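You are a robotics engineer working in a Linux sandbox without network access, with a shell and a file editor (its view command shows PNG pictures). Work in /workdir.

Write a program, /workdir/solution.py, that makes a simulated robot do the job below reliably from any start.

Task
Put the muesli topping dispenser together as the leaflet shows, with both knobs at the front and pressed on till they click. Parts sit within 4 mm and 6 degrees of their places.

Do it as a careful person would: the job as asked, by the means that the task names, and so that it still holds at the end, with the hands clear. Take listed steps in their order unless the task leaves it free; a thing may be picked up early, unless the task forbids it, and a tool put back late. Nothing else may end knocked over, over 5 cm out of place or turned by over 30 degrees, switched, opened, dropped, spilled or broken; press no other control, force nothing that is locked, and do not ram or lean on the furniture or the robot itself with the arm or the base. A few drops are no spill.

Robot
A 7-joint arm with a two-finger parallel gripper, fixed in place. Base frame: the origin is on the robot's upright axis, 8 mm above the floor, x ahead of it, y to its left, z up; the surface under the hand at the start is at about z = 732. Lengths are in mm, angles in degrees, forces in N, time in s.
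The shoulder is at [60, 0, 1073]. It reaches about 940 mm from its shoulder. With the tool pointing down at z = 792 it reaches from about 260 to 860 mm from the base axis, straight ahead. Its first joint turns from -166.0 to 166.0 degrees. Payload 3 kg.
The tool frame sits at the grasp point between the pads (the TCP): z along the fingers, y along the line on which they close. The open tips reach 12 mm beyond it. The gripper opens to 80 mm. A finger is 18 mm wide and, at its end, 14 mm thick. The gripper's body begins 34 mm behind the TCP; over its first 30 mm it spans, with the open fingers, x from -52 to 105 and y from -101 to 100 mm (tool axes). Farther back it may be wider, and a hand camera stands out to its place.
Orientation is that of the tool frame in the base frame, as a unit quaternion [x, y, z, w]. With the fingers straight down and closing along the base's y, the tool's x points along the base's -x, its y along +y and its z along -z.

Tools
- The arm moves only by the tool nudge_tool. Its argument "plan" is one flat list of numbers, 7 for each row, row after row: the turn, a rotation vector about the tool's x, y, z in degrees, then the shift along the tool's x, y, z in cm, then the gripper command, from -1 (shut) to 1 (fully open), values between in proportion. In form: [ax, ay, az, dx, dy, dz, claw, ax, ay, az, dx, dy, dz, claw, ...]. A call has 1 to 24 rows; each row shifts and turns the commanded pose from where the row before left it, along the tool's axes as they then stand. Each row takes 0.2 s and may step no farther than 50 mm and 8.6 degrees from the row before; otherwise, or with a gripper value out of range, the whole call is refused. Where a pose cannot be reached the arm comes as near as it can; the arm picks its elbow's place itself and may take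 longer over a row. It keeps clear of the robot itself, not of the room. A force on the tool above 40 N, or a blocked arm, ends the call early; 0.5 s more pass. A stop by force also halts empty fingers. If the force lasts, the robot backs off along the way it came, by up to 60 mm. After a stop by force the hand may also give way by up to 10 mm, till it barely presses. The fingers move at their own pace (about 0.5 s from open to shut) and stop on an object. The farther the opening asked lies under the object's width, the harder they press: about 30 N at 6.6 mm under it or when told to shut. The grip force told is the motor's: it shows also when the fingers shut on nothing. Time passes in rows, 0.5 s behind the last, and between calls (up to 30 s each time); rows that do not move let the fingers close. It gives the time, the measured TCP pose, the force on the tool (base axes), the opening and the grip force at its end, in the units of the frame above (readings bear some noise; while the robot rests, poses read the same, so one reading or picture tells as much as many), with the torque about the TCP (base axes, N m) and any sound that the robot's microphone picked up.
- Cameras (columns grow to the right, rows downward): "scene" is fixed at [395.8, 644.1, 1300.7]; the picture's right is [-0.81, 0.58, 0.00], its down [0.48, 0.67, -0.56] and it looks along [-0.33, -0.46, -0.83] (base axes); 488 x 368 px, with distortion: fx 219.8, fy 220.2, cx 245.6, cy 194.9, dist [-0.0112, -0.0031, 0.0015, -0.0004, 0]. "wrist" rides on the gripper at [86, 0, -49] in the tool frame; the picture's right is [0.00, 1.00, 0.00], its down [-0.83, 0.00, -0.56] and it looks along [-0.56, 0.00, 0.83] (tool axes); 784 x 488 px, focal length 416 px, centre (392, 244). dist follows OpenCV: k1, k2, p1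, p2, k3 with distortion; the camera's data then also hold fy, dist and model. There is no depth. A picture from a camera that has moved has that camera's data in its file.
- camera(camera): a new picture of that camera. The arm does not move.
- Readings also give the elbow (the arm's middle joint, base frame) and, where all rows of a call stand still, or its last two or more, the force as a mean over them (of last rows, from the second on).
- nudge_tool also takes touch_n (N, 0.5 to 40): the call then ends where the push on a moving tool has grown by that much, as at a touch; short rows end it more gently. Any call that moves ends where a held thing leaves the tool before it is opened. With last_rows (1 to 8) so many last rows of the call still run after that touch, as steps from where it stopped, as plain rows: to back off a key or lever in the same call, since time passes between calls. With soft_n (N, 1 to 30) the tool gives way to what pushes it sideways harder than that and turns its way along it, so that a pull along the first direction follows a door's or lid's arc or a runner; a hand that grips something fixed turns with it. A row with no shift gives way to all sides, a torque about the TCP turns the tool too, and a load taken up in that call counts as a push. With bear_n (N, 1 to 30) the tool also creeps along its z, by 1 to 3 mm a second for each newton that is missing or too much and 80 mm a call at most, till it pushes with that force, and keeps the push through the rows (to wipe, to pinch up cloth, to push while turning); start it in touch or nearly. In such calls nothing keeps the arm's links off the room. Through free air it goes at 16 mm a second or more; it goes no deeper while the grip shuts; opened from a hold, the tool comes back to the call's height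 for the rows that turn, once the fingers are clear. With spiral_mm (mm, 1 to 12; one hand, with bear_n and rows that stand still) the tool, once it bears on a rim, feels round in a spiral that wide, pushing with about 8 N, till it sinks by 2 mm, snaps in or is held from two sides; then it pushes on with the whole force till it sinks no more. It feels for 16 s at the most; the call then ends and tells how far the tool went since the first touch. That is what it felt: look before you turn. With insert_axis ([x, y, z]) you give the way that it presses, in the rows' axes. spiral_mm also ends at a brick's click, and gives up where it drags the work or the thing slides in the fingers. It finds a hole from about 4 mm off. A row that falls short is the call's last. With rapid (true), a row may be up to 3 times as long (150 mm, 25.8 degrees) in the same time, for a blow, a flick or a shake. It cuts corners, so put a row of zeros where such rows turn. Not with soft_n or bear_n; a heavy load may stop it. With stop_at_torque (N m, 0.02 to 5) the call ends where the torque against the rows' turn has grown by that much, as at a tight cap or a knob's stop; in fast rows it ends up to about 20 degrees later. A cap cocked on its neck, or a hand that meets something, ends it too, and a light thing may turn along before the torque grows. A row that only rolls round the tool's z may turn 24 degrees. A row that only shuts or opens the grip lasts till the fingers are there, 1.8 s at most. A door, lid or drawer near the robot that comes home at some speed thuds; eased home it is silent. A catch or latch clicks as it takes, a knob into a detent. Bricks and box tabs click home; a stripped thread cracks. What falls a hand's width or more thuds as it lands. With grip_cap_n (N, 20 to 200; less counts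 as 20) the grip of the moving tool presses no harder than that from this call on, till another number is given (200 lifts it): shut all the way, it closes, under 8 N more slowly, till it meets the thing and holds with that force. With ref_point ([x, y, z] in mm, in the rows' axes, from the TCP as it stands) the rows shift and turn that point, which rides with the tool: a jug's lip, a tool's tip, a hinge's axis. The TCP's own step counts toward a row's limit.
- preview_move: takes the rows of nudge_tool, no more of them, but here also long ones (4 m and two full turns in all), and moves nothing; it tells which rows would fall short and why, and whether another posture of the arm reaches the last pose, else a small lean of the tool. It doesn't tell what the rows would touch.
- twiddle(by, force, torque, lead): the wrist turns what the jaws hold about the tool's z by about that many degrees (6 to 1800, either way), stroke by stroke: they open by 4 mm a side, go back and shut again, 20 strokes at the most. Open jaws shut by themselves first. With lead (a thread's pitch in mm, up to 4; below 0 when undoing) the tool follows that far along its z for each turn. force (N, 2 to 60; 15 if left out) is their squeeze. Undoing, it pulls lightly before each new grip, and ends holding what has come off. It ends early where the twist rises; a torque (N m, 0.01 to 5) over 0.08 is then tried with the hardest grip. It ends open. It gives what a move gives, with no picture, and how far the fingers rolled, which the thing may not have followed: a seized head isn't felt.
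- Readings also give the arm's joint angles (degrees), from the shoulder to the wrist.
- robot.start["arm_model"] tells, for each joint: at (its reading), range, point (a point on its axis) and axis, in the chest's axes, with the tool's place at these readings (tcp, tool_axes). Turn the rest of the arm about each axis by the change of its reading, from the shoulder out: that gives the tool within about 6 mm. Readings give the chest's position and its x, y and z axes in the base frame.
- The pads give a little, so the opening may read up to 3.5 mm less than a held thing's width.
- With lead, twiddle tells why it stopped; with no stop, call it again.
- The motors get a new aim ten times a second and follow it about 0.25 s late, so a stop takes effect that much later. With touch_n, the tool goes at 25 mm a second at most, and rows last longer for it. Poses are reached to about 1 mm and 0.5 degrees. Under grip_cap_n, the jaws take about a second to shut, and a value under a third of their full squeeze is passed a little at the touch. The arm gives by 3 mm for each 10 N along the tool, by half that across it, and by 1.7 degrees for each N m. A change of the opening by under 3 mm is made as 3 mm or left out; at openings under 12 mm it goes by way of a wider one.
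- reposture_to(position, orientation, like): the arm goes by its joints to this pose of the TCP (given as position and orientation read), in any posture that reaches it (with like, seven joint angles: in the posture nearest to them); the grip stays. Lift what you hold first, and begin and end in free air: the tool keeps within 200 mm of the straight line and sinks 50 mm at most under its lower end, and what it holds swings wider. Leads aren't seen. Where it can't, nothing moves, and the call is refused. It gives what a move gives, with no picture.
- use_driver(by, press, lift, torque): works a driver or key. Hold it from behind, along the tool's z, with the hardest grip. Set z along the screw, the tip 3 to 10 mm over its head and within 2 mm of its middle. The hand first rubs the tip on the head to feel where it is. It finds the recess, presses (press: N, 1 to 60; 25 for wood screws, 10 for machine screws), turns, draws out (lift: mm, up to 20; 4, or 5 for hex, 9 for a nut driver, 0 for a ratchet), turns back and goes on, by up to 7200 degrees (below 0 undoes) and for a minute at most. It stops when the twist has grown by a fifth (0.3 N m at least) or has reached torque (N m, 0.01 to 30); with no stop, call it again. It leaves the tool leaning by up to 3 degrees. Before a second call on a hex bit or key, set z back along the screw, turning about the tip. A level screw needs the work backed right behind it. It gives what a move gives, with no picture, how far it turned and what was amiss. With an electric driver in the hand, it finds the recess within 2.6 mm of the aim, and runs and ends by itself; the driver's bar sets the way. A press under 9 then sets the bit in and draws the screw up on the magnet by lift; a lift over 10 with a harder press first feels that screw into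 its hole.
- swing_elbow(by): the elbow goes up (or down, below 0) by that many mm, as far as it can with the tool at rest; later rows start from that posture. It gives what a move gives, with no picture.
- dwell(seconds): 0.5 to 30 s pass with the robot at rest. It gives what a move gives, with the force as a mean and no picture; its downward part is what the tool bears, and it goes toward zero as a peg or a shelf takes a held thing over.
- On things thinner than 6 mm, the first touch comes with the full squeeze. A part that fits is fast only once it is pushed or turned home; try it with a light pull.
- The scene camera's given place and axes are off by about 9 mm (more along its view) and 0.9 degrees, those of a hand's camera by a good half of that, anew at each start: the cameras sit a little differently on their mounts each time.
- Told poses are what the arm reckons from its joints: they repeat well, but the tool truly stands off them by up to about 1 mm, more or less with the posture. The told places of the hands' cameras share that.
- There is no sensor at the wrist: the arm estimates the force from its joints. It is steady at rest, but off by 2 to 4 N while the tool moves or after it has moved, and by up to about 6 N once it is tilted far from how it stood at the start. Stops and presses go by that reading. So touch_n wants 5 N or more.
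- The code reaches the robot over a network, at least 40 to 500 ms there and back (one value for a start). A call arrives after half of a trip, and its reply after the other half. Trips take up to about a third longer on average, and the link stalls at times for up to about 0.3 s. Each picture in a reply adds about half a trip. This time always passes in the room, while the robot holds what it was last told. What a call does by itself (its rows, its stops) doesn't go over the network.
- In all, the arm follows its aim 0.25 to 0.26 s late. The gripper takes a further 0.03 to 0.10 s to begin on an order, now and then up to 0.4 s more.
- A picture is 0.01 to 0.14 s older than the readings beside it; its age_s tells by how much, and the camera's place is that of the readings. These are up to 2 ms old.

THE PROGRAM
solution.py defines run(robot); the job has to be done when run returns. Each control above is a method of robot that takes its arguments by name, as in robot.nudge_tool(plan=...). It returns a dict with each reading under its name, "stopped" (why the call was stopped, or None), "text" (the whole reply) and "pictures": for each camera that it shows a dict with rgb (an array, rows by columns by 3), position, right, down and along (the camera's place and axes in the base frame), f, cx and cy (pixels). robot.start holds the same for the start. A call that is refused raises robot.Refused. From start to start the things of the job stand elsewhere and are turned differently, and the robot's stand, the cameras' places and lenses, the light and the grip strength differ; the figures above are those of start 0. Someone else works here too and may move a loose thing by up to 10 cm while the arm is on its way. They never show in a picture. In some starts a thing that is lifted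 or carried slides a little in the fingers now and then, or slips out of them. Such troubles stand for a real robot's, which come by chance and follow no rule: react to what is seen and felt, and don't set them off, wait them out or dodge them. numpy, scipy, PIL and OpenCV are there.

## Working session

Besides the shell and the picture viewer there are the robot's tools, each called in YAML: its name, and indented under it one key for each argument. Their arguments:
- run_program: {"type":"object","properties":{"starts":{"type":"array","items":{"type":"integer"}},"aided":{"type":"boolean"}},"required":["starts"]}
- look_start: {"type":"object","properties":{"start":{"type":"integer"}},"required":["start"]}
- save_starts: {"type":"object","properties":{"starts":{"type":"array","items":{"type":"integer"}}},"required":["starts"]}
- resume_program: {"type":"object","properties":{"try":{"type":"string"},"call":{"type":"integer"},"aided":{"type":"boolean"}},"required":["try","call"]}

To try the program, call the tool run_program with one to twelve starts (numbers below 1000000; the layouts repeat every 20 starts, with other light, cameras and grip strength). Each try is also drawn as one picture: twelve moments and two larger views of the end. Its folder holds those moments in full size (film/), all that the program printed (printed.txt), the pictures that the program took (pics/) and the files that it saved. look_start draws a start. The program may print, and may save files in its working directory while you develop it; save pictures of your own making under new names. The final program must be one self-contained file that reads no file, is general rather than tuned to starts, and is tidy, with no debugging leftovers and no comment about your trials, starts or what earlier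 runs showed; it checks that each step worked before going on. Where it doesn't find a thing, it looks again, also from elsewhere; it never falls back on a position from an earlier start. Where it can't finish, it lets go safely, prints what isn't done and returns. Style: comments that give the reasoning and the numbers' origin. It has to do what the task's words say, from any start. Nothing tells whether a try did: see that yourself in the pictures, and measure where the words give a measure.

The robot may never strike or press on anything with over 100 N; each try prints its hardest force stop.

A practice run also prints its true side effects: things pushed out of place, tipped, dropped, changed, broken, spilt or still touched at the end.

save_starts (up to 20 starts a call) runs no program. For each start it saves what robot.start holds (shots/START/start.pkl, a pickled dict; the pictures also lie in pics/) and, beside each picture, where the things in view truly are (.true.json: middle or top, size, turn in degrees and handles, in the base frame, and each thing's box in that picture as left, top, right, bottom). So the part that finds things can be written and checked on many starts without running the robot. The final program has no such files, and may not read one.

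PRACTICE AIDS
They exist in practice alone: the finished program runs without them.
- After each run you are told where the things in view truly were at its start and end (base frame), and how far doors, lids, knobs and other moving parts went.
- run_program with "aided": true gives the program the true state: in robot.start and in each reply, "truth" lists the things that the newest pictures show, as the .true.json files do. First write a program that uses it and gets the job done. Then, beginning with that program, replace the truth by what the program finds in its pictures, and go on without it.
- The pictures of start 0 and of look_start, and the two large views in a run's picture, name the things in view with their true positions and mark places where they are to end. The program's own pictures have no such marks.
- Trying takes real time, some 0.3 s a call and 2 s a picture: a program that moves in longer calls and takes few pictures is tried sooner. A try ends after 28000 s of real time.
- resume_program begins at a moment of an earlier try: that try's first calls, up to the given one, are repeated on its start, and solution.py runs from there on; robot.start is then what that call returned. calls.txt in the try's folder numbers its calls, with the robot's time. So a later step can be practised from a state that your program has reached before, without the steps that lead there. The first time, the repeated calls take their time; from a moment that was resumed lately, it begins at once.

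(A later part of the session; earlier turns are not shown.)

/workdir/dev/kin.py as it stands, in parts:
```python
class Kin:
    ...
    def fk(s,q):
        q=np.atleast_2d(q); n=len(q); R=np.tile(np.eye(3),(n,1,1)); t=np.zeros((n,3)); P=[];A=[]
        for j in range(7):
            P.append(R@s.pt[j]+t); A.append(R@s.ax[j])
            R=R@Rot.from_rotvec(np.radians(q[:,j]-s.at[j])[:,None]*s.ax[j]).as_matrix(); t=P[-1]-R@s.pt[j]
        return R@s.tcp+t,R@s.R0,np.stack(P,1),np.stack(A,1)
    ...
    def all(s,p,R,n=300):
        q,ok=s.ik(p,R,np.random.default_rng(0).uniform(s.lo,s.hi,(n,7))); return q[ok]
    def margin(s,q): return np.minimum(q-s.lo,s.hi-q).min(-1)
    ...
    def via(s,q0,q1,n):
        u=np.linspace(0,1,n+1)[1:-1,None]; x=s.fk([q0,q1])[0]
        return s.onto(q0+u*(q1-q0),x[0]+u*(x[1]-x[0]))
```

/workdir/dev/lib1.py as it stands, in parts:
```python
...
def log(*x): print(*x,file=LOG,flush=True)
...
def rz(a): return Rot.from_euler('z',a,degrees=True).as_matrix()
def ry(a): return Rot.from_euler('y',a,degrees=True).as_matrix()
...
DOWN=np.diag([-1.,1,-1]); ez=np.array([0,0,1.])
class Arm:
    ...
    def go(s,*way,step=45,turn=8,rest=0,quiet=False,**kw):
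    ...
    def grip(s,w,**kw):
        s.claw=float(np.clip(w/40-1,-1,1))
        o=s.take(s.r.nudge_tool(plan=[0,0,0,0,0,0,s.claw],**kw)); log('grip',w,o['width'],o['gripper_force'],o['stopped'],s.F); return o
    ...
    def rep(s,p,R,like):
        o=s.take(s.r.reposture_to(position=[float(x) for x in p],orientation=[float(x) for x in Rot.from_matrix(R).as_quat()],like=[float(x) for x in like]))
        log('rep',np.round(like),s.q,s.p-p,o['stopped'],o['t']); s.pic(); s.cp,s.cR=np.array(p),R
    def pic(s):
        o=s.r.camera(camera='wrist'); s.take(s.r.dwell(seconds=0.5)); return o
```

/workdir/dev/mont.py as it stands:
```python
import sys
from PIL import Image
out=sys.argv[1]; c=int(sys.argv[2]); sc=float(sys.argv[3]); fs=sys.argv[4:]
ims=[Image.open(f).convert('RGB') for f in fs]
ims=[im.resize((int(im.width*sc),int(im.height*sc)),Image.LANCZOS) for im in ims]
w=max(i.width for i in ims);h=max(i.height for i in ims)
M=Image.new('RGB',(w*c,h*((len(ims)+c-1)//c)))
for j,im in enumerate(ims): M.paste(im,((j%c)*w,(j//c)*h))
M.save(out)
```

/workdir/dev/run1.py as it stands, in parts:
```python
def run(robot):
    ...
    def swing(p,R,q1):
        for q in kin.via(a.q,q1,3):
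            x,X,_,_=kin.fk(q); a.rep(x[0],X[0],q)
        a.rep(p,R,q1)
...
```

run_program:
  starts: [0,20]
  aided: true

```text
start 0: the program crashed; ended at 41 s after 31 calls; force stops 0; side effects: md wheel0 is still touched; picture: runs/008_start0/film.png
truly, at the start (base frame, mm): cream chute middle [41.0, 653.0, 771.0], turned -144.0 degrees; green paddle wheel middle [545.0, 323.0, 781.0], turned -34.0 degrees; clear hopper middle [78.0, 760.0, 791.0], turned -39.0 degrees; hopper lid middle [594.0, 401.0, 751.0], turned -34.0 degrees; cream chute middle [118.0, 593.0, 771.0], turned -165.0 degrees; green paddle wheel middle [628.0, 268.0, 781.0], turned -34.0 degrees; clear hopper middle [137.0, 696.0, 791.0], turned 63.0 degrees; hopper lid middle [681.0, 343.0, 751.0], turned -34.0 degrees; black knob middle [492.0, 248.0, 747.0], turned 146.0 degrees; black knob middle [579.0, 190.0, 747.0], turned 146.0 degrees; dispenser stand middle [345.0, 494.0, 770.0], turned -36.0 degrees
truly, at the end (base frame, mm): cream chute middle [41.0, 653.0, 771.0], turned -144.0 degrees; green paddle wheel middle [473.0, 383.0, 967.0], turned -47.0 degrees; clear hopper middle [78.0, 760.0, 791.0], turned -39.0 degrees; hopper lid middle [594.0, 401.0, 751.0], turned -34.0 degrees; cream chute middle [74.0, 554.0, 771.0], turned -166.0 degrees; green paddle wheel middle [628.0, 268.0, 781.0], turned -34.0 degrees; clear hopper middle [137.0, 696.0, 791.0], turned 63.0 degrees; hopper lid middle [681.0, 343.0, 751.0], turned -34.0 degrees; black knob middle [492.0, 248.0, 747.0], turned 146.0 degrees; black knob middle [579.0, 190.0, 747.0], turned 146.0 degrees; wheel rest middle [586.0, 295.0, 744.0], turned -34.0 degrees; wheel tray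 middle [586.0, 295.0, 738.0], turned -34.0 degrees; dispenser stand middle [345.0, 494.0, 770.0], turned -36.0 degrees; topping dispenser leaflet middle [554.0, 773.0, 865.0], turned -27.0 degrees
Traceback (most recent call last):
  File "solution.py", line 114, in run
    level(A+140*ez); a.pic(); robot.camera(camera='scene')
    ~~~~~^^^^^^^^^^
  File "solution.py", line 113, in level
    q=kin.all(p,RH); P=kin.fk(q)[2]; q=q[(P[:,3,2]>950)&(P[:,4,2]>p[2])&(q[:,4]>0)&(q[:,1]>0)]; swing(p,RH,q[kin.margin(q).argmax()])
                                                                                                ~~~~~^^^^^^^^^^^^^^^^^^^^^^^^^^^^^^^^
  File "solution.py", line 110, in swing
    x,X,_,_=kin.fk(q); a.rep(x[0],X[0],q)
                       ~~~~~^^^^^^^^^^^^^
  File "solution.py", line 54, in rep
    o=s.take(s.r.reposture_to(position=[float(x) for x in p],orientation=[float(x) for x in Rot.from_matrix(R).as_quat()],like=[float(x) for x in like]))
             ~~~~~~~~~~~~~~~~^^^^^^^^^^^^^^^^^^^^^^^^^^^^^^^^^^^^^^^^^^^^^^^^^^^^^^^^^^^^^^^^^^^^^^^^^^^^^^^^^^^^^^^^^^^^^^^^^^^^^^^^^^^^^^^^^^^^^^^^^^^
Refused: it found no way there; nothing moved

start 20: the program crashed; ended at 90 s after 68 calls; force stops 0; side effects: md knob0 is still touched; picture: runs/008_start20/film.png
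truly, at the start (base frame, mm): cream chute middle [41.0, 653.0, 771.0], turned -144.0 degrees; green paddle wheel middle [545.0, 323.0, 781.0], turned -34.0 degrees; clear hopper middle [78.0, 760.0, 791.0], turned -39.0 degrees; hopper lid middle [594.0, 401.0, 751.0], turned -34.0 degrees; cream chute middle [118.0, 593.0, 771.0], turned -165.0 degrees; green paddle wheel middle [628.0, 268.0, 781.0], turned -34.0 degrees; clear hopper middle [137.0, 696.0, 791.0], turned 63.0 degrees; hopper lid middle [681.0, 343.0, 751.0], turned -34.0 degrees; black knob middle [492.0, 248.0, 747.0], turned 146.0 degrees; black knob middle [579.0, 190.0, 747.0], turned 146.0 degrees; dispenser stand middle [345.0, 494.0, 770.0], turned -36.0 degrees; chute tray middle [86.0, 679.0, 738.0], turned -39.0 degrees
truly, at the end (base frame, mm): cream chute middle [41.0, 653.0, 771.0], turned -144.0 degrees; green paddle wheel middle [383.0, 462.0, 829.0], turned 144.0 degrees; clear hopper middle [78.0, 760.0, 791.0], turned -39.0 degrees; hopper lid middle [594.0, 401.0, 751.0], turned -34.0 degrees; cream chute middle [389.0, 469.0, 821.0], turned 144.0 degrees; green paddle wheel middle [628.0, 267.0, 781.0], turned -34.0 degrees; clear hopper middle [137.0, 696.0, 791.0], turned 63.0 degrees; hopper lid middle [681.0, 343.0, 751.0], turned -34.0 degrees; black knob middle [445.0, 306.0, 971.0], turned 128.0 degrees; wheel rest middle [586.0, 295.0, 744.0], turned -34.0 degrees; wheel tray middle [586.0, 295.0, 738.0], turned -34.0 degrees; dispenser stand middle [345.0, 494.0, 770.0], turned -36.0 degrees
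Traceback (most recent call last):
  File "solution.py", line 119, in run
    level(A+140*ez-20*ey)
    ~~~~~^^^^^^^^^^^^^^^^
  File "solution.py", line 113, in level
    q=kin.all(p,RH); P=kin.fk(q)[2]; q=q[(P[:,3,2]>950)&(P[:,4,2]>p[2])&(q[:,4]>0)&(q[:,1]>0)]; swing(p,RH,q[kin.margin(q).argmax()])
                                                                                                ~~~~~^^^^^^^^^^^^^^^^^^^^^^^^^^^^^^^^
  File "solution.py", line 110, in swing
    x,X,_,_=kin.fk(q); a.rep(x[0],X[0],q)
                       ~~~~~^^^^^^^^^^^^^
  File "solution.py", line 54, in rep
    o=s.take(s.r.reposture_to(position=[float(x) for x in p],orientation=[float(x) for x in Rot.from_matrix(R).as_quat()],like=[float(x) for x in like]))
             ~~~~~~~~~~~~~~~~^^^^^^^^^^^^^^^^^^^^^^^^^^^^^^^^^^^^^^^^^^^^^^^^^^^^^^^^^^^^^^^^^^^^^^^^^^^^^^^^^^^^^^^^^^^^^^^^^^^^^^^^^^^^^^^^^^^^^^^^^^^
Refused: it found no way there; nothing moved
```

```bash
cd /workdir; for d in $(ls -d runs/* | tail -2); do cut -c1-150 $d/log.txt | tail -n +24 | grep -v '^go\|^grip'| head -12; tail -1 $d/calls.txt; done
```

```text
30 40.8 s dwell
rep [ 10.  11.  18. 124.  56.  61. -45.] [ 10.3  10.7  17.8 124.   56.4  60.9 -45. ] [-0.  -0.2 -0.3] None 41.3
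rep [-37.  49.  63. 140. 105.  67. -65.] [-36.8  48.   62.7 140.5 105.7  67.7 -65. ] [ 0.2  0.1 -0. ] None 45.2
rep [-47.  95.  74. 150. 161.  51. -85.] [-45.7  91.   74.5 150.5 160.7  52.2 -81.7] [-0.3 -0.  -0.2] None 48.9
STOP stopped in row 2: the force on the tool changed by as much as was asked; the com
axis 20.729166666666643
{'name': 'green paddle wheel', 'centre': [383.0, 462.0, 829.0], 'size': [34.0, 31.0, 77.0], 'yaw': 144.0, 'tilt': 90, 'foot_top_z': [811.0, 846.0]}
rep [-34.  38.  59. 143. 107.  68. -54.] [-33.1  37.8  58.4 142.5 107.   69.2 -53.5] [ 0.1 -0.   0.2] None 68.6
rep [ 11.  13.  18. 126.  58.  56. -40.] [ 11.1  12.6  17.9 126.3  57.6  55.9 -39.5] [ 0.1  0.6 -0.2] None 72.1
rep [ 47.  15. -14. 119.   5.  47. -26.] [ 45.4  10.5 -12.1 116.4   2.6  53.4 -23.9] [ 0.   0.1 -0.2] None 75.7
rep [  7.   1.  19. 136.  53.  57. -45.] [ 39.9   1.3 -13.8 136.   54.1  57.9 -45.5] [ 0.6  0.1 -0.2] None 88.1
67 89.6 s dwell
```

```bash
cd /workdir; sed -i 's/kin.via(a.q,q1,3)/kin.via(a.q,q1,5)/' dev/run1.py; sed -i "s/o\['t'\]); s.pic();/o['t']);/" dev/lib1.py; cat dev/lib1.py dev/kin.py dev/run1.py > solution.py
```

```text
(no output)
```

run_program:
  starts: [20]
  aided: true

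```text
start 20: the program ran to its end; ended at 145 s after 107 calls; force stops 0; side effects: md knob0 is still touched; picture: runs/009_start20/film.png
truly, at the start (base frame, mm): cream chute middle [41.0, 653.0, 771.0], turned -144.0 degrees; green paddle wheel middle [545.0, 323.0, 781.0], turned -34.0 degrees; clear hopper middle [78.0, 760.0, 791.0], turned -39.0 degrees; hopper lid middle [594.0, 401.0, 751.0], turned -34.0 degrees; cream chute middle [118.0, 593.0, 771.0], turned -165.0 degrees; green paddle wheel middle [628.0, 268.0, 781.0], turned -34.0 degrees; clear hopper middle [137.0, 696.0, 791.0], turned 63.0 degrees; hopper lid middle [681.0, 343.0, 751.0], turned -34.0 degrees; black knob middle [492.0, 248.0, 747.0], turned 146.0 degrees; black knob middle [579.0, 190.0, 747.0], turned 146.0 degrees; dispenser stand middle [345.0, 494.0, 770.0], turned -36.0 degrees; chute tray middle [86.0, 679.0, 738.0], turned -39.0 degrees
truly, at the end (base frame, mm): cream chute middle [41.0, 653.0, 771.0], turned -144.0 degrees; green paddle wheel middle [400.0, 485.0, 823.0], turned 145.0 degrees; clear hopper middle [78.0, 760.0, 791.0], turned -39.0 degrees; hopper lid middle [594.0, 401.0, 751.0], turned -34.0 degrees; cream chute middle [57.0, 571.0, 771.0], turned -167.0 degrees; green paddle wheel middle [628.0, 268.0, 781.0], turned -34.0 degrees; clear hopper middle [137.0, 696.0, 791.0], turned 63.0 degrees; hopper lid middle [681.0, 343.0, 751.0], turned -34.0 degrees; black knob middle [372.0, 446.0, 824.0], turned -36.0 degrees; black knob middle [579.0, 190.0, 747.0], turned 146.0 degrees; dispenser stand middle [345.0, 494.0, 770.0], turned -36.0 degrees; wheel rest middle [586.0, 295.0, 744.0], turned -34.0 degrees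; wheel tray middle [586.0, 295.0, 738.0], turned -34.0 degrees; topping dispenser leaflet middle [554.0, 773.0, 865.0], turned -27.0 degrees; chute tray middle [86.0, 679.0, 738.0], turned -39.0 degrees
```

```bash
cd /workdir; d=$(ls -d runs/* | tail -1); cut -c1-170 $d/log.txt | tail -n 42; python3 dev/mont.py /tmp/a.png 3 0.65 $(ls $d/pics/*wrist.png | tail -n 7 | sed 4d); tail -3 $d/calls.txt
```

```text
rep [ 26.  -1.   3. 135.  32.  51. -37.] [ 44.2  -0.4 -15.8 134.9  31.6  51.3 -37.3] [ 0.2 -0.5  0.3] None 81.9
rep [ -0.   2.  25. 138.  64.  61. -49.] [  3.7   2.4  21.5 137.5  64.4  60.9 -48.9] [ 0.2 -0.2 -0.2] None 84.1
rep [-35.  27.  56. 144.  94.  73. -60.] [-34.3  25.9  55.3 143.9  94.5  73.9 -60.2] [-0.1 -0.1 -0.4] None 85.9
rep [-49.  67.  70. 152. 124.  59. -72.] [-48.   65.3  69.7 152.4 125.   60.5 -70.5] [-0.5 -0.4  0.1] None 87.9
rep [-49.  92.  73. 154. 160.  52. -83.] [-48.4  88.5  74.1 153.9 159.8  52.7 -79.7] [-0.   0.5 -0.1] None 89.6
go [332.  391.5 823. ] err [-0.6 -0.4  0.2] 0.26 [-40.  84.  52. 150. 136.  63. -63.] [ 1.9 -0.1  0.5] 28.9 93.9
go [349.7 415.8 823. ] err [ 0.2 -0.2  0.4] 0.20 [-37.  85.  54. 145. 139.  62. -63.] [ 0.7 -0.9  0.7] 28.9 97.0
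[  0.3 -19.5   0.6] [ 0.1 -0.   0.5]
[ -0.2 -18.    0.5] [ 0.1 -0.3  0.7]
[  0.4 -17.3   0.5] [-0.2 -0.1  0.9]
[  0.2 -15.7   0.4] [-0.   0.7  0.7]
[  0.5 -15.    0.4] [0.  0.3 1. ]
[  0.  -13.7   0.5] [-0.1  0.2  0.8]
[  0.  -13.7   0.5] [-0.1  0.2  0.7]
[ -0.3 -12.1   0.3] [-0.1  0.3  0.4]
[  0.2 -11.4   0.3] [0.  0.3 0.2]
[ -0.1 -10.1   0.1] [-0.1  0.4  0.1]
[ 0.5 -9.1  0.2] [-0.4  0.5 -0.2]
[-0.3 -7.8  0.2] [-0.1  0.5  0. ]
[ 0.3 -7.   0.3] [-0.2  0.5 -0.3]
[-0.2 -6.5  0.1] [ 0.   0.5 -0.4]
[ 0.1 -5.6  0.1] [ 0.1  0.7 -0.3]
[ 0.1 -3.8  0. ] [ 0.3  1.  -0.2]
[ 0.1 -3.8  0. ] [ 0.3  1.  -0.1]
[ 0.2 -1.9  0.1] [ 0.3  0.7 -0.1]
[ 0.5 -1.1  0. ] [ 0.3  0.6 -0.5]
[ 0.  -0.3  0. ] [ 0.3  0.6 -0.7]
[0.5 0.4 0.1] [ 0.2  0.5 -0.9]
[ 0.2  1.9 -0.1] [ 0.2  0.2 -1. ]
[ 0.2  2.  -0.1] [ 0.3  0.2 -1.1]
[-0.2  3.4  0.1] [ 0.5  0.5 -0.9]
[ 0.3  4.3 -0.1] [ 0.6  0.8 -0.7]
[-0.1  5.6  0. ] [ 0.6  0.9 -1. ]
[0.7 6.5 0. ] [ 0.6  1.2 -1.2]
[ 0.3  7.9 -0.2] [-0.1  0.9 -1.2]
[0.9 8.8 0. ] [-0.2  1.  -1.3]
[ 0.3 10.1  0. ] [-0.3  0.9 -1.4]
[ 0.3 10.1  0. ] [-0.2  1.  -1.4]
[-0.  12.1  0.4] [-0.2  1.2 -0.8]
[ 0.6 12.9  0.4] [ 0.   1.1 -1.1]
[ 0.1 14.3  0.2] [ 0.3  0.8 -1.1]
[ 0.1 14.3  0.2] [ 0.3  0.8 -1.2]
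105 143.4 s nudge_tool
106 143.6 s camera
107 144.8 s dwell
```

View /tmp/a.png

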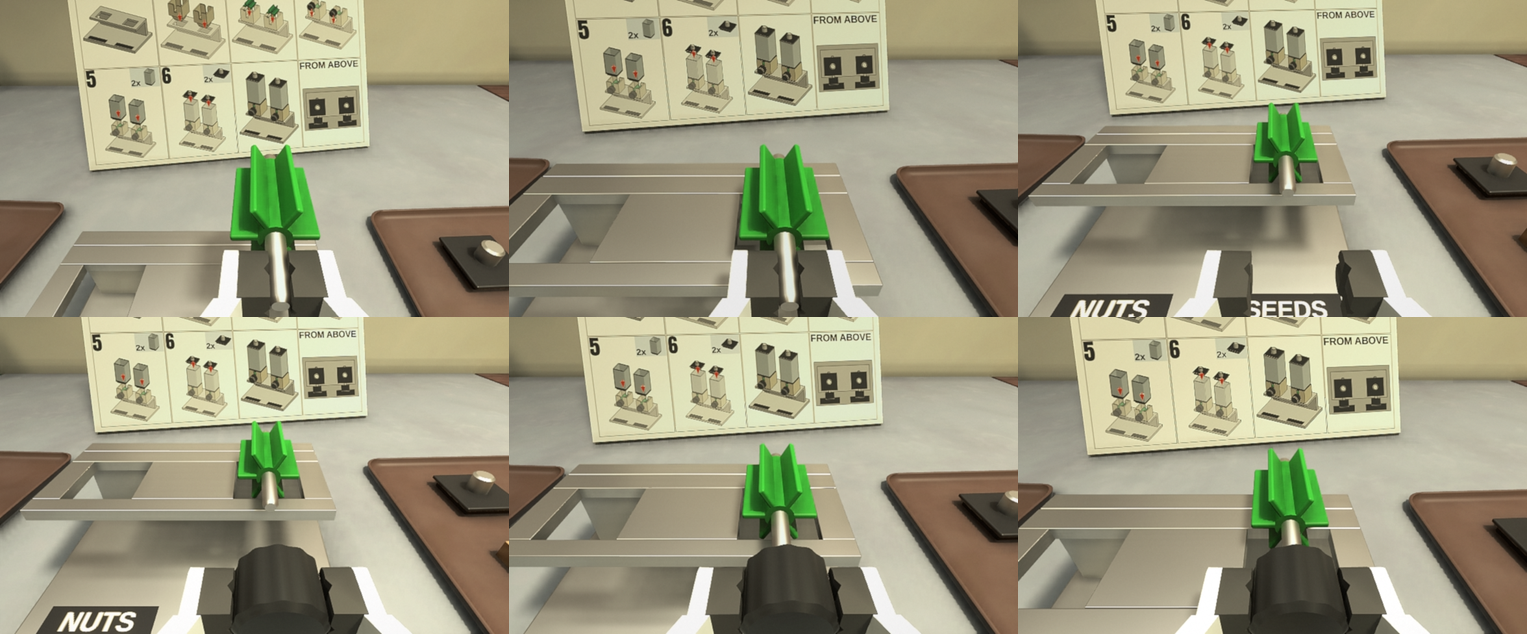

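```bash
cd /workdir; grep MOVED runs/009_start20/log.txt runs/008_start0/log.txt; head -3 runs/009_start20/log.txt;  cat > dev/run2.py <<'EOF'
def run(robot):
    import pickle
    a=Arm(robot); kin=Kin(pickle.load(open('/workdir/shots/0/start.pkl','rb')))
    T=a.pic()['truth']
    s=0.96; Y=-36; ex,ey=rz(Y).T[:2]; H=np.array([388.2,468.5,807])
    RH=rz(Y+90)@DOWN@ry(-90)@rz(180); A=H+22*s*ez-(27*s+16)*ey
    def swing(p,R,q1):
        for q in kin.via(a.q,q1,4):
            x,X,_,_=kin.fk(q); a.rep(x[0],X[0],q)
        a.rep(p,R,q1)
    def level(p):
        q=kin.all(p,RH); P=kin.fk(q)[2]; q=q[(P[:,3,2]>950)&(P[:,4,2]>p[2])&(q[:,4]>0)&(q[:,1]>0)]; swing(p,RH,q[kin.margin(q).argmax()])
    level(A+140*ez-20*ey)
    wt=[t for t in a.pic()['truth'] if 'paddle' in t['name']][0]; tip=np.array(wt['centre'])-40*s*ey; log(wt)
    a.go((tip-50*ey,RH),step=20,rest=3); a.pic(); a.go((tip-20*ey,RH),step=20,rest=3); a.pic()
    F0=a.F
    for i in range(32):
        o=a.go((a.cp+ey,RH),rest=2,quiet=True); log((a.p-tip)@rz(Y),(a.F-F0)@rz(Y))
        if o.get('heard'): break
    a.pic()
EOF
cat dev/lib1.py dev/kin.py dev/run2.py > solution.py
```

```text
runs/009_start20/log.txt:   MOVED 5.3 ('cream chute', [57.0, 571.0, 771.0], -167.0, 0)
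runs/009_start20/log.txt:   MOVED 8.6 ('cream chute', [57.0, 571.0, 771.0], -166.0, 0)
runs/009_start20/log.txt:   MOVED 10.0 ('cream chute', [57.0, 571.0, 771.0], -167.0, 0)
runs/008_start0/log.txt:   MOVED 5.3 ('cream chute', [74.0, 553.0, 771.0], -165.0, 0)
runs/008_start0/log.txt:   MOVED 8.5 ('cream chute', [74.0, 554.0, 771.0], -166.0, 0)
go [118. 593. 955.] err [ 0.1 -0.2 -0.1] 0.46 [ 78.  16.   6. 116.  -2.  49. -19.] [ 1.4 -0.2  0.3] 80.1 3.4
   MOVED 5.3 ('cream chute', [57.0, 571.0, 771.0], -167.0, 0)
go [118. 593. 835.] err [ 0.2 -0.2 -0.8] 0.24 [ 78.  29.   6. 117.  -6.  35. -17.] [ 0.5 -1.   1. ] 80.1 5.3
```

resume_program:
  try: "008_start20"
  call: 67
  aided: true

```text
start 20: the program ran to its end; ended at 147 s after 46 calls; force stops 0; side effects: md knob0 is still touched; picture: runs/010_start20/film.png
truly, at the start (base frame, mm): cream chute middle [41.0, 653.0, 771.0], turned -144.0 degrees; green paddle wheel middle [545.0, 323.0, 781.0], turned -34.0 degrees; clear hopper middle [78.0, 760.0, 791.0], turned -39.0 degrees; hopper lid middle [594.0, 401.0, 751.0], turned -34.0 degrees; cream chute middle [118.0, 593.0, 771.0], turned -165.0 degrees; green paddle wheel middle [628.0, 268.0, 781.0], turned -34.0 degrees; clear hopper middle [137.0, 696.0, 791.0], turned 63.0 degrees; hopper lid middle [681.0, 343.0, 751.0], turned -34.0 degrees; black knob middle [492.0, 248.0, 747.0], turned 146.0 degrees; black knob middle [579.0, 190.0, 747.0], turned 146.0 degrees; dispenser stand middle [345.0, 494.0, 770.0], turned -36.0 degrees; chute tray middle [86.0, 679.0, 738.0], turned -39.0 degrees
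truly, at the end (base frame, mm): cream chute middle [41.0, 653.0, 771.0], turned -144.0 degrees; green paddle wheel middle [388.0, 467.0, 830.0], turned 145.0 degrees; clear hopper middle [78.0, 760.0, 791.0], turned -39.0 degrees; hopper lid middle [594.0, 401.0, 751.0], turned -34.0 degrees; cream chute middle [391.0, 472.0, 822.0], turned 145.0 degrees; green paddle wheel middle [628.0, 267.0, 781.0], turned -34.0 degrees; clear hopper middle [137.0, 696.0, 791.0], turned 63.0 degrees; hopper lid middle [681.0, 343.0, 751.0], turned -34.0 degrees; black knob middle [367.0, 438.0, 830.0], turned -36.0 degrees; black knob middle [579.0, 190.0, 747.0], turned 146.0 degrees; dispenser stand middle [347.0, 495.0, 770.0], turned -35.0 degrees; wheel rest middle [586.0, 295.0, 744.0], turned -34.0 degrees; wheel tray middle [586.0, 295.0, 738.0], turned -34.0 degrees; topping dispenser leaflet middle [554.0, 773.0, 865.0], turned -27.0 degrees; chute tray middle [86.0, 679.0, 738.0], turned -39.0 degrees
```

```bash
cd /workdir; d=$(ls -d runs/* | tail -1); echo $d; cut -c1-170 $d/log.txt | tail -n 38; python3 dev/mont.py /tmp/a.png 3 0.65 $(ls $d/pics/*wrist.png | tail -n 3); grep -n camera $d/calls.txt | tail -4
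```

```text
runs/010_start20
[  0.5 -19.3  -0.3] [-0.1 -0.1 -0.1]
[  0.4 -17.9  -0.3] [ 0.1 -0.3 -0.2]
[  0.5 -17.   -0.5] [-0.1 -0.2 -0.4]
[  0.4 -15.6  -0.3] [ 0.1 -0.  -0.4]
[  0.6 -14.8  -0.4] [ 0.3  0.2 -0.5]
[  0.4 -13.5  -0.4] [ 0.7  0.1 -0.4]
[  0.8 -12.6  -0.5] [ 0.3  0.3 -0.4]
[ -0.  -11.9  -0.3] [ 0.5  0.4 -0.1]
[  0.3 -11.1  -0.5] [ 0.2  0.5 -0.3]
[ 0.  -9.8 -0.5] [ 0.3  0.2 -0.2]
[ 0.5 -9.1 -0.5] [ 0.   0.3 -0.3]
[ 0.3 -7.3 -0.6] [ 0.3  0.7 -0.7]
[ 0.7 -6.7 -0.7] [-0.   0.4 -0.4]
[ 0.4 -5.6 -0.5] [ 0.2  0.  -0.5]
[ 0.4 -5.6 -0.5] [ 0.4  0.  -0.5]
[ 0.1 -3.9 -0.5] [ 0.4  0.3 -0.3]
[ 0.3 -3.  -0.6] [0.2 0.4 0. ]
[ 0.  -1.8 -0.5] [0.2 0.5 0. ]
[ 0.9 -0.9  0.4] [ 0.5  0.9 -0.5]
[0.4 0.4 0.3] [ 0.9  0.6 -0.5]
   MOVED 134.0 ('cream chute', [389.0, 469.0, 821.0], 144.0, 1)
[0.7 1.2 0.1] [ 0.6 -0.2 -0.6]
[0.3 1.4 0.1] [ 1.1 -2.8  0. ]
[0.3 1.7 0.3] [ 1.4 -5.4  0.7]
[0.3 1.7 0.3] [ 1.3 -5.4  0.7]
   MOVED 139.0 ('cream chute', [389.0, 469.0, 822.0], 144.0, 2)
[0.2 2.1 0.8] [ 2.3 -9.2  1.8]
   MOVED 140.3 ('cream chute', [389.0, 469.0, 822.0], 144.0, 1)
[0.  2.1 0.4] [  2.1 -11.9   2.9]
   MOVED 141.6 ('cream chute', [390.0, 470.0, 822.0], 144.0, 2)
[-0.1  2.8  0.7] [  2.2 -12.5   3.2]
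   MOVED 142.9 ('cream chute', [390.0, 471.0, 822.0], 145.0, 1)
[-0.   3.9  0.4] [  3.1 -12.9   3.2]
   MOVED 144.2 ('cream chute', [391.0, 471.0, 822.0], 145.0, 2)
[0.6 4.8 1.2] [  2.3 -12.5   3.1]
   MOVED 145.4 ('cream chute', [391.0, 472.0, 822.0], 145.0, 2)
HEARD snap
[0.8 6.  1.1] [  3.5 -12.5   2.8]
74:74 98.5 s camera
77:77 102.7 s camera
80:80 105.9 s camera
112:112 145.7 s camera
```

View /tmp/a.png

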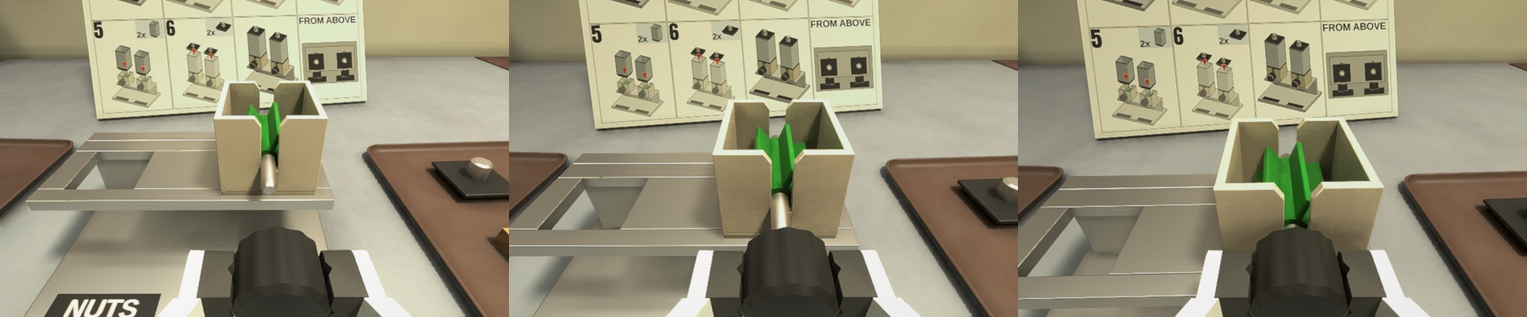

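```bash
cd /workdir; cat > dev/run3.py <<'EOF'
def run(robot):
    a=Arm(robot); kin=Kin(robot.start)
    g=lambda n:[t for t in robot.camera(camera='wrist')['truth'] if n in t['name']]
    top=lambda t:np.array([*t['centre'][:2],t['foot_top_z'][1]])
    def pick(n,i,w,dz,yawf):
        for k in range(3):
            c=g(n)[i]; C=top(c); R=rz(yawf(c['yaw']))@DOWN
            a.go((C+130*ez,R)); q0=a.q; a.grip(w); a.go((C+30*ez,R),rest=3)
            if np.linalg.norm(top(g(n)[i])-C)>3: continue
            a.go((C-dz*ez,R),touch_n=8,rest=3); a.grip(0); a.go((C+20*ez,R),step=8); a.go((C+150*ez,R)); return R,q0
    pick('cream',1,80,0,lambda y:(y+110)%180-20)
    a.go(([380,380,980],rz(50)@DOWN))
    st=g('stand')[0]; s=st['size'][0]/200; Y=st['yaw']; ex,ey=rz(Y).T[:2]
    H=top(st)+s*(52*ex+5*ey); R=rz(Y+90)@DOWN
    a.go((H+110*ez,R),(H+80*s*ez,R),rest=3); a.go((H+40*ez,R),touch_n=8)
    a.grip(80); a.go((H+150*ez,R))
    iw=int(np.argmax([t['foot_top_z'][1] for t in g('paddle')]))
    R,q0=pick('paddle',iw,30,4,lambda y:Y+90); home=a.cp+30*ez
    RH=rz(Y+90)@DOWN@ry(-90)@rz(180); A=H+22*s*ez-(27*s+16)*ey
    def swing(p,R,q1):
        for q in kin.via(a.q,q1,5):
            x,X,_,_=kin.fk(q); a.rep(x[0],X[0],q)
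        a.rep(p,R,q1)
    def level(p):
        q=kin.all(p,RH); P=kin.fk(q)[2]; q=q[(P[:,3,2]>950)&(P[:,4,2]>p[2])&(q[:,4]>0)&(q[:,1]>0)]; swing(p,RH,q[kin.margin(q).argmax()])
    level(A+110*ez-60*ey)
    a.go((A+55*ez,RH),step=20,rest=3); a.pic(); a.go((A-10*ez,RH),touch_n=6); log('axis',(a.p[2]-H[2])/s); a.pic(); zax=a.p[2]
    a.grip(30); a.go((a.cp-50*ey,RH),step=15,rest=3); a.pic()
    a.go((A+110*ez-60*ey,RH))
    swing(home,R,q0); pick('knob',0,50,6,lambda y:Y+90); a.go((a.cp+70*ez,R))
    level(A+110*ez-60*ey)
    wt=g('paddle')[iw]; tip=np.array(wt['centre'])-40*s*ey; log(wt)
    a.go((tip-50*ey,RH),step=20,rest=3); a.pic(); a.go((tip-20*ey,RH),step=20,rest=3); a.pic()
    F0=a.F; log('PRESS')
    a.go((tip+5*ey,RH),touch_n=6,quiet=True)
    for d in [ey]*12+[-ez]*5+[ey]*8:
        o=a.go((a.cp+d,RH),rest=2,quiet=True); log((a.p-tip)@rz(Y),(a.F-F0)@rz(Y))
        if o.get('heard'): break
    a.pic()
EOF
cat dev/lib1.py dev/kin.py dev/run3.py > solution.py
```

```text
(no output)
```

run_program:
  starts: [4,5,9,12]
  aided: true

```text
start 4: the program ran to its end; ended at 127 s after 96 calls; force stops 0; side effects: md knob0 is still touched; picture: runs/011_start4/film.png
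truly, at the start (base frame, mm): cream chute middle [155.0, 622.0, 778.0], turned -37.0 degrees; green paddle wheel middle [634.0, 276.0, 788.0], turned -38.0 degrees; clear hopper middle [207.0, 672.0, 798.0], turned 131.0 degrees; hopper lid middle [690.0, 355.0, 757.0], turned -38.0 degrees; cream chute middle [253.0, 587.0, 778.0], turned 128.0 degrees; green paddle wheel middle [715.0, 213.0, 788.0], turned -38.0 degrees; clear hopper middle [326.0, 647.0, 798.0], turned -37.0 degrees; hopper lid middle [778.0, 286.0, 757.0], turned -38.0 degrees; black knob middle [571.0, 203.0, 753.0], turned 142.0 degrees; black knob middle [659.0, 134.0, 753.0], turned 142.0 degrees; wheel rest middle [675.0, 244.0, 750.0], turned -38.0 degrees; wheel tray middle [675.0, 244.0, 744.0], turned -38.0 degrees
truly, at the end (base frame, mm): cream chute middle [155.0, 622.0, 778.0], turned -37.0 degrees; green paddle wheel middle [504.0, 420.0, 837.0], turned 137.0 degrees; clear hopper middle [207.0, 673.0, 798.0], turned 132.0 degrees; hopper lid middle [690.0, 355.0, 757.0], turned -38.0 degrees; cream chute middle [509.0, 424.0, 829.0], turned 138.0 degrees; green paddle wheel middle [715.0, 213.0, 788.0], turned -38.0 degrees; clear hopper middle [326.0, 647.0, 798.0], turned -37.0 degrees; hopper lid middle [778.0, 286.0, 757.0], turned -38.0 degrees; black knob middle [479.0, 392.0, 835.0], turned -44.0 degrees; black knob middle [659.0, 134.0, 753.0], turned 142.0 degrees; dispenser stand middle [468.0, 453.0, 777.0], turned -42.0 degrees; wheel rest middle [675.0, 244.0, 750.0], turned -38.0 degrees; wheel tray middle [675.0, 244.0, 744.0], turned -38.0 degrees; chute tray middle [241.0, 635.0, 744.0], turned -37.0 degrees; topping dispenser leaflet middle [683.0,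 719.0, 870.0], turned -43.0 degrees

start 5: the program ran to its end; ended at 119 s after 96 calls; force stops 1, the hardest at 44 N; side effects: md knob0 is still touched; picture: runs/011_start5/film.png
truly, at the start (base frame, mm): cream chute middle [172.0, 493.0, 774.0], turned 91.0 degrees; green paddle wheel middle [637.0, 179.0, 785.0], turned -39.0 degrees; clear hopper middle [238.0, 645.0, 795.0], turned -59.0 degrees; hopper lid middle [696.0, 260.0, 754.0], turned -39.0 degrees; cream chute middle [242.0, 454.0, 774.0], turned -41.0 degrees; green paddle wheel middle [716.0, 116.0, 785.0], turned -39.0 degrees; clear hopper middle [325.0, 549.0, 795.0], turned -41.0 degrees; hopper lid middle [781.0, 191.0, 754.0], turned -39.0 degrees; black knob middle [571.0, 104.0, 750.0], turned 141.0 degrees; black knob middle [656.0, 36.0, 750.0], turned 141.0 degrees; dispenser stand middle [470.0, 359.0, 774.0], turned -41.0 degrees; wheel rest middle [676.0, 148.0, 747.0], turned -39.0 degrees; wheel tray middle [676.0, 148.0, 741.0], turned -39.0 degrees
truly, at the end (base frame, mm): cream chute middle [172.0, 494.0, 774.0], turned 87.0 degrees; green paddle wheel middle [523.0, 343.0, 827.0], turned 138.0 degrees; clear hopper middle [238.0, 645.0, 795.0], turned -59.0 degrees; hopper lid middle [696.0, 260.0, 754.0], turned -39.0 degrees; cream chute middle [571.0, 279.0, 766.0], turned -39.0 degrees; green paddle wheel middle [716.0, 116.0, 785.0], turned -39.0 degrees; clear hopper middle [325.0, 549.0, 795.0], turned -41.0 degrees; hopper lid middle [781.0, 191.0, 754.0], turned -39.0 degrees; black knob middle [498.0, 315.0, 826.0], turned -41.0 degrees; black knob middle [656.0, 36.0, 750.0], turned 141.0 degrees; dispenser stand middle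 [470.0, 359.0, 774.0], turned -41.0 degrees; wheel rest middle [676.0, 148.0, 747.0], turned -39.0 degrees; wheel tray middle [676.0, 148.0, 741.0], turned -39.0 degrees; chute tray middle [238.0, 541.0, 741.0], turned -41.0 degrees; topping dispenser leaflet middle [688.0, 640.0, 863.0], turned -63.0 degrees

start 9: the program ran to its end; ended at 99 s after 79 calls; force stops 0; side effects: md knob0 is still touched; picture: runs/011_start9/film.png
truly, at the start (base frame, mm): cream chute middle [142.0, 546.0, 783.0], turned -40.0 degrees; green paddle wheel middle [642.0, 244.0, 793.0], turned -44.0 degrees; clear hopper middle [188.0, 624.0, 804.0], turned -104.0 degrees; hopper lid middle [711.0, 319.0, 762.0], turned -44.0 degrees; cream chute middle [221.0, 497.0, 783.0], turned -25.0 degrees; green paddle wheel middle [716.0, 172.0, 793.0], turned -44.0 degrees; clear hopper middle [287.0, 564.0, 804.0], turned 104.0 degrees; hopper lid middle [789.0, 244.0, 762.0], turned -44.0 degrees; black knob middle [569.0, 172.0, 758.0], turned 136.0 degrees; black knob middle [647.0, 96.0, 758.0], turned 136.0 degrees; chute tray middle [230.0, 558.0, 749.0], turned -40.0 degrees
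truly, at the end (base frame, mm): cream chute middle [142.0, 546.0, 783.0], turned -40.0 degrees; green paddle wheel middle [500.0, 387.0, 843.0], turned 143.0 degrees; clear hopper middle [188.0, 624.0, 804.0], turned -104.0 degrees; hopper lid middle [711.0, 319.0, 762.0], turned -44.0 degrees; cream chute middle [504.0, 391.0, 835.0], turned -37.0 degrees; green paddle wheel middle [716.0, 172.0, 793.0], turned -44.0 degrees; clear hopper middle [287.0, 564.0, 804.0], turned 104.0 degrees; hopper lid middle [789.0, 244.0, 762.0], turned -44.0 degrees; black knob middle [478.0, 357.0, 843.0], turned -38.0 degrees; black knob middle [647.0, 96.0, 758.0], turned 136.0 degrees; dispenser stand middle [460.0, 417.0, 782.0], turned -37.0 degrees; wheel rest middle [679.0, 208.0, 755.0], turned -44.0 degrees; wheel tray middle [679.0, 208.0, 749.0], turned -44.0 degrees; chute tray middle [230.0, 558.0, 749.0], turned -40.0 degrees; topping dispenser leaflet middle [716.0, 668.0, 874.0], turned -30.0 degrees

start 12: the program ran to its end; ended at 124 s after 96 calls; force stops 0; side effects: md knob0 is still touched; picture: runs/011_start12/film.png
truly, at the start (base frame, mm): cream chute middle [216.0, 529.0, 775.0], turned 23.0 degrees; green paddle wheel middle [627.0, 138.0, 786.0], turned -51.0 degrees; clear hopper middle [272.0, 593.0, 797.0], turned -118.0 degrees; hopper lid middle [698.0, 191.0, 753.0], turned -51.0 degrees; cream chute middle [293.0, 479.0, 775.0], turned -25.0 degrees; green paddle wheel middle [698.0, 52.0, 786.0], turned -51.0 degrees; clear hopper middle [347.0, 534.0, 797.0], turned -47.0 degrees; hopper lid middle [763.0, 112.0, 753.0], turned -51.0 degrees; black knob middle [562.0, 78.0, 748.0], turned 129.0 degrees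; black knob middle [626.0, 0.0, 748.0], turned 129.0 degrees; dispenser stand middle [475.0, 336.0, 774.0], turned -50.0 degrees
truly, at the end (base frame, mm): cream chute middle [216.0, 530.0, 775.0], turned 25.0 degrees; green paddle wheel middle [530.0, 311.0, 830.0], turned 133.0 degrees; clear hopper middle [272.0, 593.0, 797.0], turned -118.0 degrees; hopper lid middle [698.0, 191.0, 753.0], turned -51.0 degrees; cream chute middle [297.0, 478.0, 775.0], turned -26.0 degrees; green paddle wheel middle [698.0, 52.0, 786.0], turned -51.0 degrees; clear hopper middle [347.0, 534.0, 797.0], turned -47.0 degrees; hopper lid middle [763.0, 112.0, 753.0], turned -51.0 degrees; black knob middle [489.0, 276.0, 821.0], turned -49.0 degrees; black knob middle [626.0, 0.0, 748.0], turned 129.0 degrees; dispenser stand middle [485.0, 339.0, 774.0], turned -45.0 degrees; wheel rest middle [662.0, 95.0, 745.0], turned -51.0 degrees; wheel tray middle [662.0, 95.0, 739.0], turned -51.0 degrees; chute tray middle [268.0, 536.0, 739.0], turned -47.0 degrees; topping dispenser leaflet middle [738.0, 545.0, 858.0], turned -52.0 degrees
```

```bash
cd /workdir; for d in $(ls -d runs/* | tail -4); do echo $d; grep axis $d/log.txt; sed -n '/PRESS/,$p' $d/log.txt | grep -v 'MOVED\|STOP' | tr -s ' ' | tr '\n' '|'; echo; grep camera $d/calls.txt | tail -2; done
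```

```text
runs/011_start12
axis 13.145539906103288
PRESS|[ 0.1 0.4 -0.1] [-1. -4.3 1.2]|[-0.1 0.4 -0.2] [ 0.5 -7.8 1.8]|[-0.1 0.4 -0.2] [ -0.1 -10.4 1.9]|[-0.1 0.4 -0.3] [ -0.3 -13.2 2.6]|[-0.2 0.5 -0.4] [ 1.4 -16.3 2.6]|[-0.1 1.1 0.1] [ 1.2 -18. 2.2]|[-0.1 1.2 0.1] [ 2.7 -19.8 4.2]|[-0.1 1.8 0.2] [ 2.2 -20.7 4.4]|[-0.3 2.4 -0.1] [ 1.9 -20.5 4.2]|[-0.2 3.2 0.1] [ 1.6 -20. 3.9]|[-0.2 4.5 0. ] [ 1.5 -19.9 4.6]|[-0.2 5.4 0.1] [ 1.4 -19.5 4.4]|[-0.4 5.4 -0.1] [ 0.8 -19.1 3.7]|[-0.3 5.7 -0.4] [ -0.6 -20.4 6.4]|[-0.4 5.5 -1.7] [ -0.4 -17.9 7.4]|[-0.7 5.7 -2.6] [ -0.5 -17.6 8. ]|[-0.5 5.6 -3.6] [ -1. -17.3 7.9]|[-0.6 5.6 -4. ] [ -1.1 -19.5 6.6]|[-0.2 7.1 -4.2] [ 1.8 -21.1 6.5]|[ 0.6 11. -4.3] [ 4. -14.5 2.6]|[ 0.4 11.1 -4.5] [ 3.2 -16.3 2.8]|[ 0.3 11. -4.6] [ 3.2 -18.9 3.2]|[ 0.4 12.1 -4.6] [ 4.2 -18.8 3.2]|[ 0.4 13.3 -4.9] [ 4.5 -17.9 3.4]|[ 0.2 13.3 -5. ] [ 4.4 -19.1 3. ]|
67 89.2 s camera
95 122.9 s camera
runs/011_start4
axis 22.55102040816329
PRESS|[ 0.5 -12.6 0.2] [-0.4 -0.1 -1. ]|[ 0.2 -11.5 0.2] [-1.6 -0.2 -0.2]|[ 0.4 -10.3 0.3] [-1.3 0. 0.1]|[ 0.2 -9.7 0.4] [-0.1 0.4 0.1]|[-0. -8.7 0.2] [-0.4 -0.9 -0.8]|[-0.4 -7.3 0.4] [-0.5 -1.5 0.1]|[-0.3 -6.5 0.5] [-0.3 -0.8 1.2]|[-0.3 -5.5 0.3] [-0.9 -0. 1.3]|[ 0.2 -3.8 0.4] [-1.6 -0.2 0.9]|[-0.1 -2.8 0.4] [-0.5 -1.1 1.3]|[-0.2 -2.7 0.4] [-0.2 -3.2 1.7]|[-0.2 -2.7 0.5] [-0.3 -3.2 1.7]|[-0.4 -2.6 0.3] [ 1.7 -7.7 4.6]|[-0.2 -2.7 0.1] [-0.2 -6.4 7. ]|[-0.3 -2.7 -0.1] [ 1.7 -9.6 10.9]|[-0.3 -2.8 -0.3] [ 0.4 -10.1 13.6]|[-0.3 -3. -0.5] [ 1.2 -9.9 16.3]|[-0.3 -3. -0.6] [ 1.1 -10. 16. ]|[-0.5 -2.9 -0.5] [ 2.2 -14.8 14.8]|[-0.6 -2.8 -0.5] [ 2. -14.7 14.7]|[-0.8 -2.8 -0.6] [ 2.6 -17.5 15.2]|[-1. -2.7 -0.6] [ 3.1 -20.3 15.8]|[-0.9 -2.4 -0.3] [ 2.3 -23.1 16.2]|[-0.7 -1.9 -0.4] [ 1.8 -23.8 15.1]|[-0.5 -0.6 -0.9] [ 1. -24.2 15.3]|
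67 91.5 s camera
95 125.8 s camera
runs/011_start5
axis 15.384615384615385
PRESS|[-0.4 6.6 0.1] [-0.8 -1.7 1.3]|[0.2 7.2 0. ] [-1.1 -0.2 1.1]|[0.2 7.2 0. ] [-1. -0.1 1. ]|[-0.3 8.5 0.1] [-0.6 -0.9 0.4]|[-0.7 10.1 -0.1] [-0.8 -0.2 0.3]|[-0.1 10.9 -0.2] [-0.2 0.5 0.4]|[ 0.6 11.7 0. ] [-0.2 0.5 0.3]|[-0.1 13.2 -0.2] [-0.8 1. 0.9]|[-0.1 13.8 -0.3] [-1.3 1.2 1.3]|[-0.5 15. -0.1] [-0.1 0.1 1. ]|[-0. 16. 0.] [-0.5 0.7 1.1]|[-0.5 17.1 -0.3] [-0.8 -0. 0.9]|[-0.4 17.1 -0.4] [-0.7 -0.5 3.9]|[-0.5 17.1 -0.4] [-0.6 -0.9 7.4]|[-0.4 17.2 -0.4] [-0.8 -0.9 7.3]|[-0.5 17.3 -0.4] [-0.7 -1.3 10.6]|[-0.5 17.3 -0.4] [-0.3 -1.9 13.8]|[-0.5 17.5 -0.4] [-0.2 -2.3 16.9]|[-0.5 17.8 -0.5] [-0.9 -4.1 17.1]|[-0.5 18.2 -0.4] [ 0. -7.9 18.3]|[-0.5 18.6 -0.4] [ 0.3 -8.4 18.1]|[-0.5 18.8 -0.4] [ -0.5 -10.7 18.6]|[-0.4 19.3 -0.2] [ -0.4 -12.3 18.8]|[-0.8 20.6 -0.6] [ 1.2 -11.4 18.8]|[-0.8 22.7 -0.3] [ 1.1 -9.1 15.1]|
67 85.8 s camera
95 117.8 s camera
runs/011_start9
axis 22.22222222222222
PRESS|[ 0. -0.7 -0.2] [ 2.3 -1.1 1.3]|[-0. -0.6 -0.1] [ 2.3 -3.8 2. ]|[-0. -0.5 0. ] [ 2.3 -6.4 2.7]|[ 0. -0.4 0.1] [ 2.5 -9.1 3.5]|[ 0. -0.2 0.3] [ 2.5 -11.8 4.3]|[ 0. -0.2 0.3] [ 2.6 -11.7 4.3]|[0.5 1.3 0.3] [ 5. -11.9 4.1]|HEARD snap|[0.6 2.9 0.7] [ 3.3 -11.7 4.2]|
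67 85.6 s camera
78 98.2 s camera
```

```bash
cd /workdir; cat > dev/run4.py <<'EOF'
def run(robot):
    a=Arm(robot); RH=a.R; ey=RH[:,2]; ex=np.cross(ey,ez); B=np.array([ex,ey,ez]).T; tip=a.p+20*ey; F0=a.F
    def mv(d,**kw):
        o=a.go((a.cp+d,RH),rest=2,quiet=True,**kw); log((a.p-tip)@B,(a.F-F0)@B); return o.get('heard')
    mv(17*ey,step=2)
    for st in (2,5,10,20,30):
        log('step',st)
        p=a.p.copy()
        if mv(12*ey if st<20 else st*0.75*ey,step=st): break
        a.go((a.cp+((a.p-a.cp)@ey)*ey,RH),quiet=True)
    log([(t['name'],t['centre'],t['yaw'],t['tilt']) for t in a.pic()['truth'] if 'stand' in t['name'] or t['centre'][2]>820])
EOF
cat dev/lib1.py dev/kin.py dev/run4.py > solution.py
```

```text
(no output)
```

resume_program:
  try: "011_start4"
  call: 68
  aided: true

```text
start 4: the program ran to its end; ended at 109 s after 13 calls; force stops 0; side effects: md knob0 is still touched; picture: runs/012_start4/film.png
truly, at the start (base frame, mm): cream chute middle [155.0, 622.0, 778.0], turned -37.0 degrees; green paddle wheel middle [634.0, 276.0, 788.0], turned -38.0 degrees; clear hopper middle [207.0, 672.0, 798.0], turned 131.0 degrees; hopper lid middle [690.0, 355.0, 757.0], turned -38.0 degrees; cream chute middle [253.0, 587.0, 778.0], turned 128.0 degrees; green paddle wheel middle [715.0, 213.0, 788.0], turned -38.0 degrees; clear hopper middle [326.0, 647.0, 798.0], turned -37.0 degrees; hopper lid middle [778.0, 286.0, 757.0], turned -38.0 degrees; black knob middle [571.0, 203.0, 753.0], turned 142.0 degrees; black knob middle [659.0, 134.0, 753.0], turned 142.0 degrees; wheel rest middle [675.0, 244.0, 750.0], turned -38.0 degrees; wheel tray middle [675.0, 244.0, 744.0], turned -38.0 degrees
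truly, at the end (base frame, mm): cream chute middle [155.0, 622.0, 778.0], turned -37.0 degrees; green paddle wheel middle [533.0, 454.0, 837.0], turned 142.0 degrees; clear hopper middle [207.0, 673.0, 798.0], turned 132.0 degrees; hopper lid middle [690.0, 355.0, 757.0], turned -38.0 degrees; cream chute middle [537.0, 459.0, 829.0], turned 144.0 degrees; green paddle wheel middle [715.0, 213.0, 788.0], turned -38.0 degrees; clear hopper middle [326.0, 647.0, 798.0], turned -37.0 degrees; hopper lid middle [778.0, 286.0, 757.0], turned -38.0 degrees; black knob middle [510.0, 425.0, 836.0], turned -43.0 degrees; black knob middle [659.0, 134.0, 753.0], turned 142.0 degrees; dispenser stand middle [492.0, 483.0, 777.0], turned -34.0 degrees; wheel rest middle [675.0, 244.0, 750.0], turned -38.0 degrees; wheel tray middle [675.0, 244.0, 744.0], turned -38.0 degrees; topping dispenser leaflet middle [683.0, 719.0, 870.0], turned -43.0 degrees; chute tray middle [241.0, 635.0, 744.0], turned -37.0 degrees
```

```bash
cd /workdir; d=$(ls -d runs/* | tail -1); grep -v MOVED $d/log.txt | cut -c1-300; sed -i '/^    for st in/,/^        a.go/d' dev/run4.py; sed -i 's/^    mv(17\*ey,step=2)/    mv(17*ey,step=2)\n    for d in [4*ey]+[ey-ez]*8+[ey]*6:\n        if mv(d): break/' dev/run4.py; cat dev/lib1.py dev/kin.py dev/run4.py > solution.py
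```

```text
[-0.1 -3.1  0.5] [ 0.1 -1.9  0.4]
step 2
[1.5 3.6 0.2] [  3.8 -16.2   6. ]
step 5
[ 2.7 10.3  0.6] [  8.5 -16.1   4. ]
step 10
[ 2.3 17.6  0.4] [  6.1 -14.2   5.4]
step 20
[ 2.6 27.1  0.6] [  7.2 -14.6   5. ]
step 30
[-0.1 44.8  0.6] [  3.9 -14.4   4.2]
[('green paddle wheel', [533.0, 454.0, 837.0], 142.0, 90), ('cream chute', [537.0, 459.0, 829.0], 144.0, 0), ('black knob', [510.0, 425.0, 836.0], -43.0, 90), ('dispenser stand', [492.0, 483.0, 777.0], -34.0, 0), ('topping dispenser leaflet', [683.0, 719.0, 870.0], -43.0, 0)]
```

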